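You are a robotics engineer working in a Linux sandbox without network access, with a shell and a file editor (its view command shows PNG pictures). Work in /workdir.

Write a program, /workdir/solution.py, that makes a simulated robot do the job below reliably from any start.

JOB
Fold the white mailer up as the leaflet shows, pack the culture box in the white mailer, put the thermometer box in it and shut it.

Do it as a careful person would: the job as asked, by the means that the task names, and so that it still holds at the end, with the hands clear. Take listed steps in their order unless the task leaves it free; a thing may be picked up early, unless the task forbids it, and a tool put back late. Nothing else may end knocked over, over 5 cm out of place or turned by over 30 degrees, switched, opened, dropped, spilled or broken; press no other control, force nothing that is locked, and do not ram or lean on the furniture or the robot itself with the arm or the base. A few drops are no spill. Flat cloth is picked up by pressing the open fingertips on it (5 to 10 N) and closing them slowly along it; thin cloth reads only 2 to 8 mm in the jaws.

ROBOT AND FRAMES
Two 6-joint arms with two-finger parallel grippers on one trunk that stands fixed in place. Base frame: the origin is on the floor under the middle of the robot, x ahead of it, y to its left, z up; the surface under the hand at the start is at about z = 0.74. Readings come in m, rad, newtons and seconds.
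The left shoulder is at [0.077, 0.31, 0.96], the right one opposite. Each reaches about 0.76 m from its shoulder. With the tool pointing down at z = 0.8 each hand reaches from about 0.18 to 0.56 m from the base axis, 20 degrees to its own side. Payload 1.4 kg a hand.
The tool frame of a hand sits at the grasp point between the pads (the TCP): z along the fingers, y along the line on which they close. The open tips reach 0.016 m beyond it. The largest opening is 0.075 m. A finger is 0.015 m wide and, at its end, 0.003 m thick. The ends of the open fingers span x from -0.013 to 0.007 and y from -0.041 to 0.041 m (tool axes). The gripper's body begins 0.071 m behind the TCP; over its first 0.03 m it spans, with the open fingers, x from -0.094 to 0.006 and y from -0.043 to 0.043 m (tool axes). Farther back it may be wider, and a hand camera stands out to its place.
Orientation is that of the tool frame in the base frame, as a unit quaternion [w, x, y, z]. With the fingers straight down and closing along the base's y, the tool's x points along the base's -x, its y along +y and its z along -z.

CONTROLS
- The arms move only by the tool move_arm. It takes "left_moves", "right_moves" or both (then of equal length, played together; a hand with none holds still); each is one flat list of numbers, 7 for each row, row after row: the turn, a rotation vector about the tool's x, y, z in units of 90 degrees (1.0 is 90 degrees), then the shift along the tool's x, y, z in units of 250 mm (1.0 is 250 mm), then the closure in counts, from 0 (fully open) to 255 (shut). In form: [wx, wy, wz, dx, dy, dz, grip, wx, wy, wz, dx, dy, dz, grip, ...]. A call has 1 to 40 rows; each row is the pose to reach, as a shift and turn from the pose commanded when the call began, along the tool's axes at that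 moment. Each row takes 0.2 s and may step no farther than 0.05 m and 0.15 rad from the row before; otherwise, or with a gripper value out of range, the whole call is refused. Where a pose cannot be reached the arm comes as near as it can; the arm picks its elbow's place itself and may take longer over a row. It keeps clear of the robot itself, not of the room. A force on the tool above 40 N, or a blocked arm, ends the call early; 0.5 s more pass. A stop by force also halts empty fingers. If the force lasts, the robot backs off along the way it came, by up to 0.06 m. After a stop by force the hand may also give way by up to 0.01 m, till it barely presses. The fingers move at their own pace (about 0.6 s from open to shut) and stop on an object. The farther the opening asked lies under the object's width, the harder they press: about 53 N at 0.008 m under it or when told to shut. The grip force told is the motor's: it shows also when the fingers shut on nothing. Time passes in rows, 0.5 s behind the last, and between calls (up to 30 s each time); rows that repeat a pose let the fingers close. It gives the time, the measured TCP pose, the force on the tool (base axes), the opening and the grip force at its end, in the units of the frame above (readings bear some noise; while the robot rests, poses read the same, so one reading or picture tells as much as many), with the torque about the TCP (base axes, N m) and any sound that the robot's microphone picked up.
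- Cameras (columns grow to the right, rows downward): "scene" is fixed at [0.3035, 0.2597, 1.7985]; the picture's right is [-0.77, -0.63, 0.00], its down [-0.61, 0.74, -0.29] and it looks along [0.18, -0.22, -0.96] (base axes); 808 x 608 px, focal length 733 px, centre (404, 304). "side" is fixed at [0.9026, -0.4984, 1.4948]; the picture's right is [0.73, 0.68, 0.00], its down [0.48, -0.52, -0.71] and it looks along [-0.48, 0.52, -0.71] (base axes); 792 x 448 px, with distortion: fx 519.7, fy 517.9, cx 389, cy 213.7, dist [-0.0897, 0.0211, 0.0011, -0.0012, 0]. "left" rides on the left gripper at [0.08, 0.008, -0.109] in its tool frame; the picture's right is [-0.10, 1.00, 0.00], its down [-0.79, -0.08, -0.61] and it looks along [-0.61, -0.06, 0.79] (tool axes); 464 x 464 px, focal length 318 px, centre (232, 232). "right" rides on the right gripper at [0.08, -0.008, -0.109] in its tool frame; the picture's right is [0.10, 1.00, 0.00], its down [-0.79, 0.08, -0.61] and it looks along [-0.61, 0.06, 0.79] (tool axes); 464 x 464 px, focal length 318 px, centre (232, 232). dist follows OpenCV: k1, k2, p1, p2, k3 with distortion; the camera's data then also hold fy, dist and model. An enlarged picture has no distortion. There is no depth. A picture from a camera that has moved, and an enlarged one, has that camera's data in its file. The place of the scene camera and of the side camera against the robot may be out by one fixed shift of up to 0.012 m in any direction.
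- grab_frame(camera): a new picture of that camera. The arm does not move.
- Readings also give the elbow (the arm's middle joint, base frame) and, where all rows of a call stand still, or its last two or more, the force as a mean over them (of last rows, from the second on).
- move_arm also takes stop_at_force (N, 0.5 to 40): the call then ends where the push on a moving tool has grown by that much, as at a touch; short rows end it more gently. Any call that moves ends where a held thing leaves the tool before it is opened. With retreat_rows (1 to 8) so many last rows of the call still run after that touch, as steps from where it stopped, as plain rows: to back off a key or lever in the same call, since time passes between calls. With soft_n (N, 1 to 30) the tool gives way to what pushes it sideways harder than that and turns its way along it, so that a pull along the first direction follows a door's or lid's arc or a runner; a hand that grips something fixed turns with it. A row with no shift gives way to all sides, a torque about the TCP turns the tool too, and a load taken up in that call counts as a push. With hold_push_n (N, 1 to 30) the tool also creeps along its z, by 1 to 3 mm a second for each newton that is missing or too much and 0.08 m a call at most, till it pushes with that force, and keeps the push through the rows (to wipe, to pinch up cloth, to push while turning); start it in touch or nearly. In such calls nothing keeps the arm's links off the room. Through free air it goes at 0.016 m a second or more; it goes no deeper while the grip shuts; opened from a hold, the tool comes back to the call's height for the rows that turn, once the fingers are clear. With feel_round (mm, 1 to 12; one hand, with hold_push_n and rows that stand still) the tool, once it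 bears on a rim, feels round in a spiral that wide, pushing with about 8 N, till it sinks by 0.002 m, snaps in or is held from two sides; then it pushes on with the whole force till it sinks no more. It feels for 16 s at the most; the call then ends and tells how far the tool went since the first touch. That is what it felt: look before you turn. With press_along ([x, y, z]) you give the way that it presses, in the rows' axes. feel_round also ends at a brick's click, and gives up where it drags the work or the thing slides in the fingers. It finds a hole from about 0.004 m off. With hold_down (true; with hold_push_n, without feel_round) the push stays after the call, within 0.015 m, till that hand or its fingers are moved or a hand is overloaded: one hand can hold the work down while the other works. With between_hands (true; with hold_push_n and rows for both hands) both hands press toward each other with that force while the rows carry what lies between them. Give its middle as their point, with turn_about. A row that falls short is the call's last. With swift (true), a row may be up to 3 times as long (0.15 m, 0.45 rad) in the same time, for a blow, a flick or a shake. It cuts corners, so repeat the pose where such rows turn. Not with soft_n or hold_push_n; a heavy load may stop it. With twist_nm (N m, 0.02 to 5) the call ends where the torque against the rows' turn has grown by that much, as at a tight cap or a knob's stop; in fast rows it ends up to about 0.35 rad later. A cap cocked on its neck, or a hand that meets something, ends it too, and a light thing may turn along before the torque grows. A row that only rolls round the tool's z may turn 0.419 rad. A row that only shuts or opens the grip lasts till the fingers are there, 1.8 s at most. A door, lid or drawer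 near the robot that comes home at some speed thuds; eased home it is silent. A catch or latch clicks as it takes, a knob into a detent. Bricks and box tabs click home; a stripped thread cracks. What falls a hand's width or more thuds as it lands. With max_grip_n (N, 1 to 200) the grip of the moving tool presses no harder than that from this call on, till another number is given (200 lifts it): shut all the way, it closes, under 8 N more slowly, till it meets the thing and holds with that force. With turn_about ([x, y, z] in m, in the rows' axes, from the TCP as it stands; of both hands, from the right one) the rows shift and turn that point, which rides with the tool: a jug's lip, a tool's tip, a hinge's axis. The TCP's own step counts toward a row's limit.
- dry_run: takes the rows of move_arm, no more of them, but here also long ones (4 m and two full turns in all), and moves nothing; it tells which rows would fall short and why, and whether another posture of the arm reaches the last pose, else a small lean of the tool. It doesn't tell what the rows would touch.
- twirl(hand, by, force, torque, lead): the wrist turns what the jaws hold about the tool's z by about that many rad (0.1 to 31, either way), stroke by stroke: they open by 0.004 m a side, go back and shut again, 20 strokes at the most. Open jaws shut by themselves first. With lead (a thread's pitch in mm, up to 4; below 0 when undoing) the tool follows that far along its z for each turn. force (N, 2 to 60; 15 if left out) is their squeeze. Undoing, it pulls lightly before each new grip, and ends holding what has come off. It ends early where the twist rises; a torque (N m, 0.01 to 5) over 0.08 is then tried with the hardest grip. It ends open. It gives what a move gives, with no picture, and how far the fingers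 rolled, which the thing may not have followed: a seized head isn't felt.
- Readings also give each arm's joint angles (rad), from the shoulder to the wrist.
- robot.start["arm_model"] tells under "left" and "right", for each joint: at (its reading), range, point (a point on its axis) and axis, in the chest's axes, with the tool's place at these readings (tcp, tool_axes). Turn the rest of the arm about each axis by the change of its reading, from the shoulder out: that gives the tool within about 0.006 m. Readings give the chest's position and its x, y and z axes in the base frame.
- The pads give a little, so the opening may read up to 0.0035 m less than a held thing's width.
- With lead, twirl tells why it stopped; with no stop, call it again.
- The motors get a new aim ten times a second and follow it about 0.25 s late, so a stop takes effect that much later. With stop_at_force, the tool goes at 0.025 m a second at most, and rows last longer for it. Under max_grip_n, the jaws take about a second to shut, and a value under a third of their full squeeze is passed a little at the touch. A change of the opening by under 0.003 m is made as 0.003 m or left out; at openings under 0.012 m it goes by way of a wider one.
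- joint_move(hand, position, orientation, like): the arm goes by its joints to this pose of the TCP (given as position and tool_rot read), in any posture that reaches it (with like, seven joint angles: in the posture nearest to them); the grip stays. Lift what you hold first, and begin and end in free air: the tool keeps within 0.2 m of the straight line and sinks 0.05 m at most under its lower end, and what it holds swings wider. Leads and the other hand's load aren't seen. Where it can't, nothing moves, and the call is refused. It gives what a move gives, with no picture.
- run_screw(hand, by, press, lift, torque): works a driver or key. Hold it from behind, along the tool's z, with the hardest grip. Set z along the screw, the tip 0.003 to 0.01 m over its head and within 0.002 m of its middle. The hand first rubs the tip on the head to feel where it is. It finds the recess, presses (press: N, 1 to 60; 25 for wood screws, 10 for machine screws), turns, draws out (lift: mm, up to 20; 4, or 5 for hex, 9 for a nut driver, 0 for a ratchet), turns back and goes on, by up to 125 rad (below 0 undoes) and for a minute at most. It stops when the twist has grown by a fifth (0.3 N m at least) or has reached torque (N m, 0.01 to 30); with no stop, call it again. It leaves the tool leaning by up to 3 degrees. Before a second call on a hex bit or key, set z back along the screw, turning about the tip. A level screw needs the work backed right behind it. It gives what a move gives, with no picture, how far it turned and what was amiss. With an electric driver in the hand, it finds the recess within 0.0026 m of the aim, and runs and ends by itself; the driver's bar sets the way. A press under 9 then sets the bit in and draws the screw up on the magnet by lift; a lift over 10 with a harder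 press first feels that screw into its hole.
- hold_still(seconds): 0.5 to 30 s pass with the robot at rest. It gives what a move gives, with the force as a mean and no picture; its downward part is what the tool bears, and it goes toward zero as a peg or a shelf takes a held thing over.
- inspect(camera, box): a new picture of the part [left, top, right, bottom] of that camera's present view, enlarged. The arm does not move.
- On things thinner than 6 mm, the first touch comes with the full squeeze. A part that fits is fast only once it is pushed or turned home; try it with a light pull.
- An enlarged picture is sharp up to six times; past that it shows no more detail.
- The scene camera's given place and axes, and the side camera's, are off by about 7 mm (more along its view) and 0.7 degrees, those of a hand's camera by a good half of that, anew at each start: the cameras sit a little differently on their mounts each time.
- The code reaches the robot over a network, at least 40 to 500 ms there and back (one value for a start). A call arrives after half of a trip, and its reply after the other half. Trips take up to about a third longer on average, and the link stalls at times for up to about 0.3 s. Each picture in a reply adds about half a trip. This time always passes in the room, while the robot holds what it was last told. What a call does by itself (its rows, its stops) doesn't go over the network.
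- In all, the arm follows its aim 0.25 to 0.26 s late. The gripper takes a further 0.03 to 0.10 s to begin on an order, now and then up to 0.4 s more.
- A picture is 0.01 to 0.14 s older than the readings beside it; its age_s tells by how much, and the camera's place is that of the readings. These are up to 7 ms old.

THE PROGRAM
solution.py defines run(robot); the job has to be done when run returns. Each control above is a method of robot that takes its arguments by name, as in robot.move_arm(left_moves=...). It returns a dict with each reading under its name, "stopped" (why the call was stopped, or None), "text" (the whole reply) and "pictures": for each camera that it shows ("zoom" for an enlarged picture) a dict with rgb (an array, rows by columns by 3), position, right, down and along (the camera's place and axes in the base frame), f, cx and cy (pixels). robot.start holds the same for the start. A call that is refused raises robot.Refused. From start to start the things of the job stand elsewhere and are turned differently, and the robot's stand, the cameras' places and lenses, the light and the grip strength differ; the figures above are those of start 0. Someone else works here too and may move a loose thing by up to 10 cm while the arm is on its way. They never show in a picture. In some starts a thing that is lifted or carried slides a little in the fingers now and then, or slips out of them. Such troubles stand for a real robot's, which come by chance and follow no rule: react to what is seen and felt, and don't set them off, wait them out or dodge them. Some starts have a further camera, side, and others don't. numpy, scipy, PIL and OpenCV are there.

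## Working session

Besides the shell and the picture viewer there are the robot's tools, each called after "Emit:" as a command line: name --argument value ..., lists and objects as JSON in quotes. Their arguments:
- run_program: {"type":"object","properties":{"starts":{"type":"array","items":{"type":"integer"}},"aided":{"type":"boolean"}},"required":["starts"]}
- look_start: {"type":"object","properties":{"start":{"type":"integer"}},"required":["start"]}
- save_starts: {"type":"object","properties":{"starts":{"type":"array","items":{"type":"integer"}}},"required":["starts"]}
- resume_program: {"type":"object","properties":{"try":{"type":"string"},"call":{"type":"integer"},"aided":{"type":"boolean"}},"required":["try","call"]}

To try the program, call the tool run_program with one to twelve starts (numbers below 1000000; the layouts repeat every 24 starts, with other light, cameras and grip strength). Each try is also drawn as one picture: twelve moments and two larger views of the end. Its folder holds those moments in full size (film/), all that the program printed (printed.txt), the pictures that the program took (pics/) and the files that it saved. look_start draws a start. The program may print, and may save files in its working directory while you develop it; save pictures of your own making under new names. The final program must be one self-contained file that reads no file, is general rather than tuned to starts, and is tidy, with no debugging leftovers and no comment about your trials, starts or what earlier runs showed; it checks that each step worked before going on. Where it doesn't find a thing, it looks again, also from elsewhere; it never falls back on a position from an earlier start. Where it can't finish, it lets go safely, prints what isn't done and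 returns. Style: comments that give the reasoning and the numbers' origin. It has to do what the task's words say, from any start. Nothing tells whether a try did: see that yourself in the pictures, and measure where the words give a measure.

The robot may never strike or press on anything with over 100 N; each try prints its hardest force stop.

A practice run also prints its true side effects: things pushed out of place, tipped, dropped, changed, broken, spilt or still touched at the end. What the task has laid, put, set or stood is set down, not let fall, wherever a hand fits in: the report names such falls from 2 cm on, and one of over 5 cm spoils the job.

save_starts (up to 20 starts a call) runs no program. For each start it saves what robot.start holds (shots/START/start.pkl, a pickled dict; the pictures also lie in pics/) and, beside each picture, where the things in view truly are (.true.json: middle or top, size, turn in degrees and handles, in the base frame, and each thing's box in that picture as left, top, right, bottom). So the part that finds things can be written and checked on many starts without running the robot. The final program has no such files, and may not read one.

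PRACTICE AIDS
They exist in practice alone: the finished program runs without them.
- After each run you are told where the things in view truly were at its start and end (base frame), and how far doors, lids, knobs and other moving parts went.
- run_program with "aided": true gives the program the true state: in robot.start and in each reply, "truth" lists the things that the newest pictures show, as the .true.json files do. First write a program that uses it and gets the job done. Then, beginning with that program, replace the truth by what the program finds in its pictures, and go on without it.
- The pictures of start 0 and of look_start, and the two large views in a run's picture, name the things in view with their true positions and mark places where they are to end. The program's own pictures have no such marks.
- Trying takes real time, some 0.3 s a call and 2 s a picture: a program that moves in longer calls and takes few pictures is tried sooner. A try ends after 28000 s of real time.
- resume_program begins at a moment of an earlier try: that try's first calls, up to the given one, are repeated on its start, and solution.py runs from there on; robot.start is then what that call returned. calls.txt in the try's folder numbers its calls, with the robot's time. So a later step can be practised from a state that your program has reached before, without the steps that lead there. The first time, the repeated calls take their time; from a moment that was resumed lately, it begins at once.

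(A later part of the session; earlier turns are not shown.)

```bash
cd /workdir && cat src/g_fold.py
```

```text
from f_moves import *


def onward(keys, rest):
    """The keys of an arc that still lie ahead of a crease at rest (degrees)."""
    return [key for key in keys if key[0] > rest + 4]


# A side flap's three creases (outer wall, wall top, inner wall) in the states that it comes to rest in.
SIDE_CREASES = ("outer", "top", "inner")
CRACKED, SPRUNG, STANDING, LATCHED = (0, 0, 13), (50, 42, 66), (88, 70, 108), (90, 80, 99)


class Folder(Mover):
    """Steps 2 to 5 of the leaflet. A crease springs back to a good half of the angle that it
    was folded to, so whatever is to stand upright is folded over to about 160 degrees."""

    def on_front(self, side, gap=0):
        """Fingers astride the front wall: low, or higher up once the wrist would meet the folded tuck."""
        x, z, lean = (58, 46, 43) if self.degrees("tuck") > 30 else (48, 22, 33)
        return self.at(side, (x, -61.5 - gap / 15, z), (lean, 0, -90), gap)

    def hold_front(self, side, push=PRESS):
        hand = HAND_AT[side]
        self.travel(side, self.backed(self.on_front(side, 36), 75))
        self.arrive(hand, self.on_front(side, 36), step=0.016)
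        self.go(hand, self.on_front(side), rest=2)
        need(0.0005 < self.arms[hand].opening < 0.012 or self.fake, "the %s hand has missed the front wall" % hand)
        # The light mailer has gone along to where the fingers met.
        self.base = self.base @ pose(None, (self.tip_at(hand)[1] + FRONT_Y) * EY)
        self.go(hand, self.on_front(side).pushing(push))
        self.rep(hand, "holding")
        self.expect("front", side, 90, self.give["front"])

    def leave_front(self, side):
        self.go(HAND_AT[side], self.arms[HAND_AT[side]].goal.pushing(0), self.on_front(side, 24))
        self.leave(side, 75)

    def raise_front(self):
        if self.degrees("front") < 10:
            self.crack(1, (70, -51), (0, -1), 73.7, 18, -90, 42)
            self.expect("front", 1, 20)
            self.look(("front", 0, 45))
            need(self.degrees("front") >= 10, "the front wall's crease has not broken")
        self.hold(-1, (35, 30, 3), (35, -5, 0))
        rest = self.degrees("front")
        low, high = (26, 40, -90), (24, 35, -90)
        keys = [(rest, (55, -135, -17), low, 75, 0), (rest + 2, (55, -115, -11), low, 75, (0, 2, 0.5))] + onward(
            [(35, (55, -107, -14), low, 75, (0, 2, 2)), (55, (55, -106, -7), low, 75, (0, 1, 3.5)),
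             (75, (55, -112, -1), low, 75, 4.5), (100, (55, -113, -2), high, 75, 5), (130, (55, -113, -2), high, 75, 5),
             (145, (55, -113, -1), high, 75, 9), (162, (55, -114, -1), high, 75, 20)], rest)
        aims = self.arc(1, "front", ["front"], keys, 1)
        self.travel(1, aims[0].shifted(0.05 * EZ))
        self.go("right", aims[0])
        self.sweep(1, aims)
        keys = [keys[-1], (140, (55, -113, -1), high, 75, 3), (90, (55, -113, -4), high, 75, 0),
                (75, (55, -150, -8), high, 75, 0)]
        self.go("right", *self.arc(1, "front", ["front"], keys, 1), step=0.02, rest=0)
        self.expect("front", 1, 86)
        self.leave(1, 20)
        self.leave(-1)

    def raise_back(self):
        """The back wall has no free edge, so it is lifted by the lid, and the lid by a wing."""
        if self.degrees("wing") < 10 and self.degrees("back") < 20:
            self.crack(1, (79, 197), (1, 0), 67.5, 39, 0, 38)
            self.expect("wing", 1, 20)
            self.look((("wing", 1), 0, 45))
            need(self.degrees("wing") >= 10, "the wing's crease has not broken")
        keys = [(0, (172, 196, 5), (57, 15, 0), 0, 0), (2, (132, 196, 0), (57, 15, 0), 0, 0),
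                (13, (118, 192, -12), (66, 15, 0), 0, 1), (35, (90, 185, -14), (76, 15, 15), 0, 1.2),
                (55, (82, 170, -9), (78, 3, 35), 0, 1.6), (70, (80, 160, -6), (72, -7, 55), 0, 2),
                (82, (76, 156, -5), (69, -10, 58), 0, 2.2)]
        slack = (36, (88, 183, -14), (76, 13, 18), 0, 0)
        if self.degrees("back") < 33:
            # The hand that holds the floor down is in the lid's way beyond 82 degrees ...
            self.hold(-1, (40, -18, 3), (20, 0, -90))
            aims = self.arc(1, "back", ["back"], keys)
            self.travel(1, aims[0].shifted(0.06 * EZ))
            self.go("right", aims[0])
            self.expect("back", 1, 45)
            self.sweep(1, aims, 3)
            self.go("right", *self.arc(1, "back", ["back"], keys[:3:-1] + [slack]), step=0.02)
            self.go("left", self.arms["left"].goal.pushing(0), self.at(-1, (85, -18, 60), (20, 0, -90)), step=0.02, rest=0)
        else:
            slack = (min(slack[0], self.degrees("back") - 4),) + slack[1:]
            aim = self.arc(1, "back", ["back"], [slack, slack])[0]
            self.travel(1, self.backed(aim, 90))
            self.go("right", aim)
        # ... so it moves out to the side flap for the rest of the way.
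        self.hold(-1, (196, -10, 3), (25, 20, 60), 50)
        keys = [slack] + keys[4:] + [(110, (72, 146, -5), (52, -28, 60), 0, 2.8), (135, (70, 118, -3), (36, -30, 60), 0, 4.5),
                                     (145, (70, 114, -3), (32, -30, 60), 0, 9), (162, (70, 114, -2), (28, -30, 60), 0, 20)]
        self.sweep(1, self.arc(1, "back", ["back"], keys), 3)
        keys = [keys[-1], keys[-3][:4] + (2,), keys[-4][:4] + (1,), (95, (76, 150, -6), (62, -15, 60), 0, 0),
                (86, (110, 150, -10), (60, -3, 50), 0, 0), (82, (180, 150, -14), (50, 15, 30), 0, 0)]
        self.go("right", *self.arc(1, "back", ["back"], keys), step=0.02, rest=0)
        self.expect("back", 1, 82)
        self.leave(1, 30)
        self.leave(-1)

    def fold_ear(self, side, ear):
        way = 1 if ear == "back ear" else -1
        postures = {-1: [(25, 45, -80), (38, 22, -84), (45, 14, -86), (46, 8, -86), (45, 2, -88), (41, -5, -94)],
                    1: [(58, 0, -4), (60, -2, -8), (60, 8, -10), (60, 29, -7), (43, 62, -32), (51, 65, -30)]}[way]
        keys = [(a, (x, 84 * way, -6), posture, 0, push) for a, x, posture, push in zip(
            (min(self.degrees(ear, side), 0) - 12, 10, 50, 90, 130, 161), (152, 146, 145, 145, 145, 145), postures,
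            (0, 0.8, 1.3, 1.6, 1.7, 2))]
        aims = self.arc(side, ear, [ear], keys)
        self.travel(side, self.backed(aims[0], 35).shifted(0.025 * EZ))
        self.go(HAND_AT[side], aims[0])
        self.sweep(side, aims, 2)
        back = [keys[-1], keys[-2][:4] + (0.7,), keys[-3][:4] + (0,), (60,) + keys[2][1:4] + (0,)]
        self.go(HAND_AT[side], *self.arc(side, ear, [ear], back), step=0.02, rest=0)
        self.expect(ear, side, 85)
        self.leave(side, 50)

    def loose_ears(self, side):
        return [ear for ear in ("front ear", "back ear") if self.degrees(ear, side) < 66]

    def fold_ears(self, side):
        self.hold_front(-side)
        for ear in self.loose_ears(side):
            self.fold_ear(side, ear)
        self.leave_front(-side)

    def right_back(self):
        """Stand the back wall up again: leaning out, it lifts its ears into the side flaps' way."""
        rest, place = self.degrees("back"), (130, 188, -6)
        self.hold_front(1)
        keys = [(rest - 7, place, (70, 15, 10), 0, 0), (rest, place, (69, 10, 10), 0, 0.2), (97, place, (66, 0, 10), 0, 0.8)]
        aims = self.arc(-1, "wing", ["back"], keys)
        start = self.backed(aims[0], 50)
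        self.travel(-1, start)
        self.go("left", aims[0])
        self.sweep(-1, aims, 1.5)
        self.go("left", aims[1].pushing(0), start, step=0.016, rest=0)
        self.expect("back", 1, 85)
        self.travel(-1, self.aside(-1, start), self.ready(-1))
        self.leave_front(1)

    def expect_side(self, side, state, give=LOOSE):
        for crease, degrees in zip(SIDE_CREASES, state):
            self.expect(crease, side, degrees, give)

    def latched(self, side):
        return self.give["outer", side] == FIRM and self.degrees("outer", side) > 45

    def look_at_side(self, side):
        states = [] if self.latched(side) else [CRACKED, SPRUNG, STANDING]
        self.look(guesses=[{(crease, side): v for crease, v in zip(SIDE_CREASES, state)} for state in states])

    def fold_side(self, side):
        """Lift a side flap, fold it over the ears, and pinch it till both tabs click into their slots."""
        hand = HAND_AT[side]
        arm = self.arms[hand]
        if self.degrees("outer", side) < 25 and self.degrees("inner", side) < 6:
            self.crack(side, (167, -5), (1, 0), 68, 24, 0, 33)
            self.expect("inner", side, CRACKED[2])
            self.look((("inner", side), 0, 40))
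            need(self.degrees("inner", side) >= 6, "the side flap's crease has not broken")
        self.hold_front(-side)
        self.clicks = 0
        low, near, far = (54, 16, 0), (183, -18, -1), (215, -18, -1)
        over = ((88, 92, 38), far, (28, 62, 0), 56, 2.2)
        if self.degrees("outer", side) < 25:
            entry = self.at(side, (255, -15, 7), low)
            self.travel(side, entry.shifted(0.06 * EZ))
            self.go(hand, entry, self.at(side, (226, -15, 6), low), step=0.008)
            # The first crease to yield takes all the bend; pushed near the inner crease, that is the top one.
            keys = [((0, 0, 14), (219, -16, -6), low, 0, 0.3), ((15, 10, 30), far, (52, 19, 0), 0, 1),
                    ((50, 8, 26), (205, -18, -1), (47, 23, 0), 0, 1.2), ((86, 8, 25), near, (42, 28, 0), 0, 2),
                    ((90, 16, 27), near, (40, 30, 0), 20, (1, 0, 6)), ((90, 45, 27), near, (36, 37, 0), 48, (1, 0, 6.5)),
                    ((89, 90, 27), near, (29, 52, 0), 48, (0.5, 0, 6.5)), ((89, 92, 31), (190, -18, -1), (29, 54, 0), 50, 4), over]
            self.sweep(side, self.arc(side, "inner", SIDE_CREASES, keys, 1), 2)
        else:
            # Half folded already: the open fingers come down on it and gather it in.
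            around = self.at(side, (118, -18, 50), (28, 70, 0), 75)
            self.travel(side, self.backed(around, 60))
            self.go(hand, around, self.arc(side, "inner", SIDE_CREASES, [over, over], 1)[0], step=0.006)
        self.expect_side(side, STANDING)
        arm.grip_limit = 25
        keys = [over, ((89, 92, 55), far, (27, 74, 0), 39, 1), ((89, 92, 70), far, (26, 90, 0), 24, 0)]
        self.go(hand, *self.arc(side, "inner", SIDE_CREASES, keys, 1), step=0.008)
        # A hard pinch drags the tabs over the floor to their slots; a light one, slid down, lets them in.
        shut = self.at(side, (100, -18, 25), (26, 90, 0))
        arm.grip_limit = 200
        self.go(hand, shut.pushing(3 * EZ), rest=4)
        self.rep(hand, "pinched")
        arm.grip_limit = 10
        self.go(hand, shut, rest=3)
        for depth in (0.003, 0.007, 0.011):
            if self.clicks < 2:
                self.go(hand, shut.shifted(-depth * EZ).pushing(-13 * EZ), step=0.008)
        self.go(hand, shut.shifted(-0.005 * EZ), rest=0)
        arm.grip_limit = 200
        self.go(hand, Aim(shut.t, 0.03), rest=1)
        self.go(hand, arm.goal.shifted(0.06 * EZ), step=0.02, rest=0)
        if self.clicks < 2:
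            aim = self.at(side, (98, -8, 67), (12, 30, -90))
            self.travel(side, self.backed(aim, 25))
            self.go(hand, self.backed(aim, 6), aim)
            for force in (7, 15, 25):
                if self.clicks < 2:
                    self.go(hand, aim.pushing(-force * EZ))
            self.go(hand, aim, self.backed(aim, 30), rest=0)
        if self.clicks >= 2:
            self.expect_side(side, LATCHED, FIRM)
            for ear in ("front ear", "back ear"):
                self.expect(ear, side, 90, FIRM)
        self.travel(side, self.aside(side, arm.goal), self.ready(side))
        self.leave_front(-side)
```

```bash
cd /workdir && cat src/f_moves.py src/l_job.py
```

```text
from e_survey import *


# ------------------------------------------------------ moves at the mailer
# Places are given in mm in the mailer's frame and for its right half (x > 0), which
# the right hand serves; with side = -1 they are mirrored for the left hand.
HAND_AT = {1: "right", -1: "left"}
SIDE_OF = {"right": 1, "left": -1}
PRESS = (0, 0, -20)
# How far a crease may be off its expected angle (rad): unbroken or latched, and once worked on.
FIRM, LOOSE = 0.01, 0.1


def attitude(side, lean, bearing, roll):
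    """Tool axes in the mailer's frame, from degrees. The hand leans towards its own side
    (bearing 0) or the front (90); its camera faces the front (roll 0) or the middle (90)."""
    lean, bearing, roll = np.radians([lean, bearing, roll])
    axis = [np.sin(bearing), side * np.cos(bearing), 0]
    return turn(axis, lean) @ turn(EZ, -side * roll) @ frame(-EZ, -EY)


def of(panel, side):
    """The name of a panel on one side."""
    return panel if panel in PANELS else (panel, side)


class Mover(Survey):
    """Keeps track of the mailer's place and creases, and moves the hands in its frame."""

    def __init__(self, robot):
        super().__init__(robot)
        self.angles = dict.fromkeys(CREASES, 0.0)
        self.give = dict.fromkeys(CREASES, FIRM)

    def degrees(self, crease, side=1):
        return np.degrees(self.angles[of(crease, side)])

    def expect(self, crease, side, degrees, give=LOOSE):
        self.angles[of(crease, side)], self.give[of(crease, side)] = np.radians(degrees), give

    def pictures(self):
        """The mailer as the scene camera and both hands see it."""
        corners = np.concatenate(panel_corners(self.base, self.angles))
        return [self.scene_picture(corners, 25)] + [self.hand_picture(hand) for hand in HANDS]

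    def look(self, *searches, guesses=()):
        """Measure the mailer anew, with both hands clear of it. Each search is (crease, least,
        most degrees) for a crease that has been worked on, and each guess gives the degrees of
        several creases that might have come to rest so; the rest is followed up from where it was."""
        for hand, arm in self.arms.items():
            if arm.jolted:
                self.take_over(hand)
        for crease in [search[0] for search in searches] + [crease for guess in guesses for crease in guess]:
            self.give[crease] = LOOSE
        # A wall that is up but not yet latched sags whenever it is jogged.
        sags = [(wall, self.degrees(wall) - 27, min(96, self.degrees(wall) + 12)) for wall in ("back", "front")
                if self.give[wall] == LOOSE and self.degrees(wall) > 40 and wall not in [s[0] for s in searches]]

        def fitted():
            pics = self.pictures()
            starts = [self.angles] + [{**self.angles, **{c: np.radians(v) for c, v in g.items()}} for g in guesses]
            best = max((fit_shape(pics, self.base, start, self.give, (20, 12, 6, 3, 3)) for start in starts),
                       key=lambda fit: fit.score)
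            for search in sags + list(searches):
                best = best.searched(self.give, *search)
            return best

        shape = fitted()
        if shape.share() < 0.65:
            self.base = find_mailer(self.scene_picture(), self.base, self.angles, 45)
            shape = max(shape, fitted(), key=lambda fit: fit.share())
        self.base = shape.base
        need(shape.share() > 0.45, "the mailer does not look as it should")
        self.angles.update({crease: a for crease, a in shape.angles.items() if self.give[crease] == LOOSE})
        return shape

    def at(self, side, point, posture, gap=0, finger=0, push=(0, 0, 0)):
        """An aim with a fingertip at point. finger 0 is the middle between the tips, 1 the
        finger that is nearer the mailer's middle at roll 0, and -1 the other."""
        mirror = np.array([side, 1, 1])
        r = attitude(side, *posture) if np.ndim(posture) == 1 else posture
        y = side * finger * 0.522 * gap / 1000
        tip = mirror * np.asarray(point, float) / 1000
        return Aim(self.base @ pose(r, tip - r @ [0, y, TIP_Z]), gap / 1000, self.base[:3, :3] @ (mirror * push), y)

    def tip_at(self, hand):
        """Where the fingertip that a hand works with is, in the mailer's frame (m)."""
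        return apply(inv(self.base), self.arms[hand].tip())

    def arc(self, side, panel, creases, keys, finger=0):
        """Aims that keep a fingertip behind a panel while creases fold.

        Each key is (angle, place, posture, opening, push), with place and push as they would be
        in the flat blank; a push of one number is square to the panel.
        """
        keys = np.array([np.hstack([*key[1:4], key[4] * (1 if np.ndim(key[4]) else EZ), key[0]]) for key in keys], float)
        mirror, aims = np.array([side, 1, 1]), []
        for a, b in zip(keys, keys[1:]):
            n = int(np.abs(b - a)[10:].sum() / 8) + 1
            for k in (a + (b - a) * i / n for i in range(bool(aims), n + 1)):
                angles = {**self.angles, **{of(crease, side): np.radians(v) for crease, v in zip(creases, k[10:])}}
                t = panel_poses(np.eye(4), angles)[of(panel, side)]
                aims.append(self.at(side, 1000 * mirror * apply(t, mirror * k[:3] / 1000), k[3:6], k[6], finger,
                                    mirror * (t[:3, :3] @ (mirror * k[7:10]))))
                aims[-1].angles, aims[-1].axes = angles, self.base[:3, :3] @ t[:3, :3]
        return aims

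    def sweep(self, side, aims, most=6, backer=None):
        """Push along an arc. The arm gives 5 mm for each newton, so after every few aims the
        push is corrected, by most newtons at most, for what the fingertip lags behind; while
        it lags by over 5 mm, the arc waits for it. A backer is a hand that holds the work and
        has to push back as hard."""
        hand, extra = HAND_AT[side], np.zeros(3)
        arm = self.arms[hand]
        holding = self.arms[backer].goal if backer else None
        for k in list(range(0, len(aims), 2)) + [len(aims) - 1]:
            part = aims[k:k + 2]
            axes = part[-1].axes
            for _ in range(3):
                paths = {hand: through(arm.goal, [aim.pushing(aim.push + aim.axes @ extra) for aim in part])}
                if backer:
                    paths[backer] = [holding.pushing(holding.push - aim.push * [0.8, 0.8, 0]) for aim in paths[hand]]
                self.follow(**paths)
                self.trace(hand, axes)
                spent = np.linalg.norm(extra) > 0.95 * most
                extra += 0.6 * axes.T @ arm.shortfall()
                extra *= min(1, most / (np.linalg.norm(extra) + 1e-9))
                lag = axes[:, 2] @ arm.miss()
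                if lag < 0.005 or spent:
                    break
                part = part[-1:]
            need(lag < 0.028, "the %s hand is held up" % hand)

    def ready(self, side):
        """Where a hand waits: beside the mailer, clear of all its flaps."""
        return self.at(side, (240, -45, 170), (45, 10, -10), 75)

    def travel(self, side, *aims):
        """Through free air by way of these aims."""
        hand, path = HAND_AT[side], []
        for aim in aims:
            path += self.swing(hand, aim, path[-1] if path else None)
        self.follow(0, **{hand: path})

    def backed(self, aim, by):
        """An aim drawn back along its fingers."""
        return aim.shifted(-by / 1000 * aim.t[:3, 2])

    def hold(self, side, point, posture, height=80):
        """Press a flat panel to the table."""
        hand, aim = HAND_AT[side], self.at(side, point, posture)
        self.travel(side, self.aside(side, self.backed(aim, height)), self.backed(aim, height))
        self.go(hand, self.backed(aim, 12), step=0.02, rest=0)
        self.go(hand, aim, aim.pushing(PRESS), step=0.007)
        # A call is stopped at 40 N; short of that, the harder the better.
        self.go(hand, aim.pushing(PRESS - np.clip(32 - self.reply[hand + "_force"][2], -8, 15) * EZ))

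    def leave(self, side, height=80):
        """Draw a hand back along its fingers and take it aside."""
        hand = HAND_AT[side]
        aim = self.arms[hand].goal.pushing(0)
        self.go(hand, aim, self.backed(aim, height), step=0.02, rest=0)
        self.travel(side, self.aside(side, self.arms[hand].goal), self.ready(side))

    def aside(self, side, aim):
        """An aim moved up and out of the mailer, where the hand can turn without meeting the lid."""
        x, y, z = 1000 * apply(inv(self.base), aim.tip())
        aim = aim.shifted(self.base[:3, :3] @ [side * max(0, 150 - side * x), 0, max(0, 110 - z)] / 1000)
        while self.margin(side, aim) < min(0.08, self.margin(side, self.ready(side)) - 0.01):
            aim = aim.towards(self.ready(side), 0.15)
        return aim

    def margin(self, side, aim):
        return self.arms[HAND_AT[side]].motor_angles(aim.t)[1]

    def crack(self, side, point, outward, span, lean, roll, to=40):
        """Break a crease of the flat blank with one hand.

        Nothing fits under flat board. So one fingertip presses at point, just inside the
        crease, and the other closes on the flap's edge. The hand then rolls about the first
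        tip, and the second pad lifts the edge by friction.
        """
        hand = HAND_AT[side]
        arm = self.arms[hand]
        outward = np.array([side * outward[0], outward[1], 0])
        upright = attitude(side, lean, 90 * abs(outward[0]), roll)
        finger = -side * np.sign(upright[:, 1] @ outward)

        def pinch(degrees, gap, squeeze=0, push=(0, 0, -22)):
            rolled = turn(np.cross(outward, EZ), np.radians(degrees)) @ upright
            aim = self.at(side, (*point, 3), rolled, gap, finger, push)
            aim.gap -= squeeze / 1000
            return aim

        # Rolled by -3.5 degrees, the outer tip is down on the table, 3 mm under the inner one.
        start = pinch(-3.5, 75).pushing(0)
        self.travel(side, start.shifted(0.07 * EZ))
        self.arrive(hand, start.shifted(0.01 * EZ), step=0.02)
        self.go(hand, start, pinch(-3.5, 75, push=(0, 0, -8)), step=0.005)
        # The edge takes about 2.5 N to lift and the inner tip slips at 11 N (friction is 0.5).
        arm.grip_limit = 9
        gap = span / 1.044 - 1.5
        self.go(hand, pinch(-3.5, gap, push=(0, 0, -8)), rest=3)
        self.go(hand, pinch(-3.5, gap), pinch(-3.5, gap, 12), rest=2)
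        gap = 1000 * arm.opening
        # The edge comes 3 mm nearer to the inner tip as it rises, and that tip slips into the crease.
        self.go(hand, pinch(-3.5, gap, 12), pinch(3, gap, 12), step=0.002, rest=0)
        self.go(hand, pinch(to, gap - 3, 17), step=0.008)
        self.rep(hand, "rolled")
        arm.grip_limit = 200
        self.go(hand, pinch(to, 75), pinch(to, 75).pushing(0), pinch(to / 2, 75).shifted(0.04 * EZ),
                start.shifted(0.08 * EZ), step=0.016, rest=0)
        self.travel(side, self.ready(side))
from k_push import *


# ------------------------------------------------------------------ the job
class Job(Arranger):
    """The steps in their order; each is checked in pictures, and repeated if it has not worked."""

    def __init__(self, robot):
        super().__init__(robot)
        self.shut = False

    def withdraw(self, hand):
        """Stop pushing, set down what the hand carries, open it, and draw it back from the work."""
        arm = self.arms[hand]
        self.resume(hand)
        while arm.carrying and arm.opening > 0.02 and arm.miss()[2] > -0.006 and arm.goal.tip()[2] > TABLE + 0.012:
            self.go(hand, arm.goal.shifted(-0.008 * EZ), rest=2)
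        arm.carrying, arm.grip_limit = False, 200
        self.go(hand, Aim(arm.goal.t, min(OPEN, arm.opening + 0.02)))
        if self.degrees("front") < 10:
            self.go(hand, self.backed(arm.goal, 70 * (lowest(arm.goal.t) < TABLE + 0.05)), step=0.02, rest=0)
            self.park(hand)
        elif lowest(arm.goal.t) < TABLE + 0.14:
            self.leave(SIDE_OF[hand], 70)
        else:
            self.travel(SIDE_OF[hand], self.aside(SIDE_OF[hand], arm.goal), self.ready(SIDE_OF[hand]))

    def let_go(self):
        """After a mishap the hand that works goes first, and the one that holds the work down last."""
        for hand in sorted(HANDS, key=lambda hand: np.linalg.norm(self.arms[hand].goal.push)):
            for _ in range(3):
                try:
                    self.withdraw(hand)
                    break
                except (Trouble, self.robot.Refused):
                    self.take_over(hand)

    def attempt(self, what, action):
        """Whether an action went through without a mishap."""
        try:
            action()
            return True
        except (Trouble, self.robot.Refused) as trouble:
            print("While %s: %s" % (what, trouble))
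            self.let_go()
            return False

    def step(self, what, done, work, check, tries=3, enough=None):
        """Work and check till a step is done. If it never is, the job goes on only if that is enough."""
        for _ in range(tries):
            if done():
                return
            self.attempt(what, work)
            need(self.attempt(what, check) or self.attempt(what, check), "the outcome of %s cannot be seen" % what)
        need((enough or done)(), "%s did not come right in %d tries" % (what, tries))

    def put_aside(self, name, swept=()):
        self.step("moving the %s aside" % name, lambda: self.better_place(name, swept) is None,
                  lambda: self.move_box(name, self.better_place(name, swept)),
                  lambda: (self.find_box(name, self.hand_for(name)), self.park(self.hand_for(name))), enough=lambda: True)

    def lay_out(self):
        self.map_table()
        swept = self.swept()
        for name in SIZES:
            self.put_aside(name, swept)
        self.push_into_place()

    def push_into_place(self):
        self.step("laying the blank out", self.laid_out, self.push_blank, self.find_blank, 16, lambda: self.laid_out(2))
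        for side in HAND_AT:
            self.travel(side, self.ready(side))
        self.look()

    def fold(self, what, done, work, check, tries=3, enough=None):
        """A step at the mailer, which is first put back if it has been shoved or moved."""
        def placed_work():
            if self.degrees("front") < 45 and not self.laid_out(2):
                self.park(*HANDS)
                self.push_into_place()
            elif self.degrees("front") > 70 and self.degrees("lid") < 25:
                self.step("putting the mailer back", lambda: self.laid_out(1.2), self.drag_mailer, self.look, 2, lambda: True)
            work()

        self.step(what, done, placed_work, check, tries, enough)

    def fold_walls(self):
        def ears(ear, wall):
            return [((ear, side), -60, 20) for side in HAND_AT if self.degrees(wall) > 45]

        self.fold("raising the front wall", lambda: self.degrees("front") > 79, self.raise_front,
                  lambda: self.look(("front", 0, 110), *ears("front ear", "front")), 4, lambda: self.degrees("front") > 70)
        self.fold("raising the back wall", lambda: self.degrees("back") > 79, self.raise_back,
                  lambda: self.look(("back", 0, 110), ("lid", -20, 40), (("wing", 1), 0, 45), *ears("back ear", "back")),
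                  4, lambda: self.degrees("back") > 70)
        self.goal = BEST_X

    def fold_in_ears(self):
        for side in HAND_AT:
            self.fold("folding the ears in", lambda: not self.loose_ears(side), lambda: self.fold_ears(side),
                      lambda: self.look((("front ear", side), -50, 110), (("back ear", side), -50, 110)))

    def fold_sides(self):
        def work():
            if self.degrees("back") < 81:
                self.right_back()
                self.look()
            self.fold_side(side)

        for side in HAND_AT:
            self.fold("folding a side wall", lambda: self.latched(side), work, lambda: self.look_at_side(side))

    def pack_box(self, name):
        def work():
            self.put_aside(name)
            self.pack(name)

        self.fold("packing the " + name, lambda: name in self.packed, work, lambda: (self.look_for(name), self.look()), 4)

    def fold_flaps(self):
        self.fold("folding the tuck", lambda: self.degrees("tuck") > 50, self.fold_tuck, lambda: self.look(("tuck", 0, 100)))
        for side in HAND_AT:
            self.fold("folding a wing", lambda: self.degrees("wing", side) > 84, lambda: self.fold_wing(side),
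                      lambda: self.look((("wing", side), 0, 120)))

    def look_at_lid(self):
        """A lid that has not caught springs back to about 55 degrees, with the tuck in plain view."""
        shape = self.look(("lid", 30, 92), guesses=[{"lid": 55, "tuck": tuck} for tuck in (55, 66, 97)])
        self.shut = self.degrees("lid") > 84 and shape.share() > 0.75

    def close(self):
        self.fold("shutting the lid", lambda: self.shut, self.shut_lid, self.look_at_lid, 4)
        self.park(*HANDS)

    def stages(self):
        return [("finding the blank", self.survey), ("laying the work out", self.lay_out),
                ("raising the front and back walls", self.fold_walls), ("folding the ears in", self.fold_in_ears),
                ("folding the side walls", self.fold_sides), ("packing the culture box", lambda: self.pack_box(CULTURE)),
                ("packing the thermometer box", lambda: self.pack_box(THERMOMETER)),
                ("folding the tuck and the wings", self.fold_flaps), ("shutting the lid", self.close)]


def run(robot):
    job = Job(robot)
    stages = job.stages()
    for k, (_, stage) in enumerate(stages):
        try:
            stage()
        except (Trouble, robot.Refused) as trouble:
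            job.let_go()
            print("Stopped: %s. Not done: %s." % (trouble, ", ".join(name for name, _ in stages[k:])))
            return
    print("The mailer is folded, packed and shut.")
```

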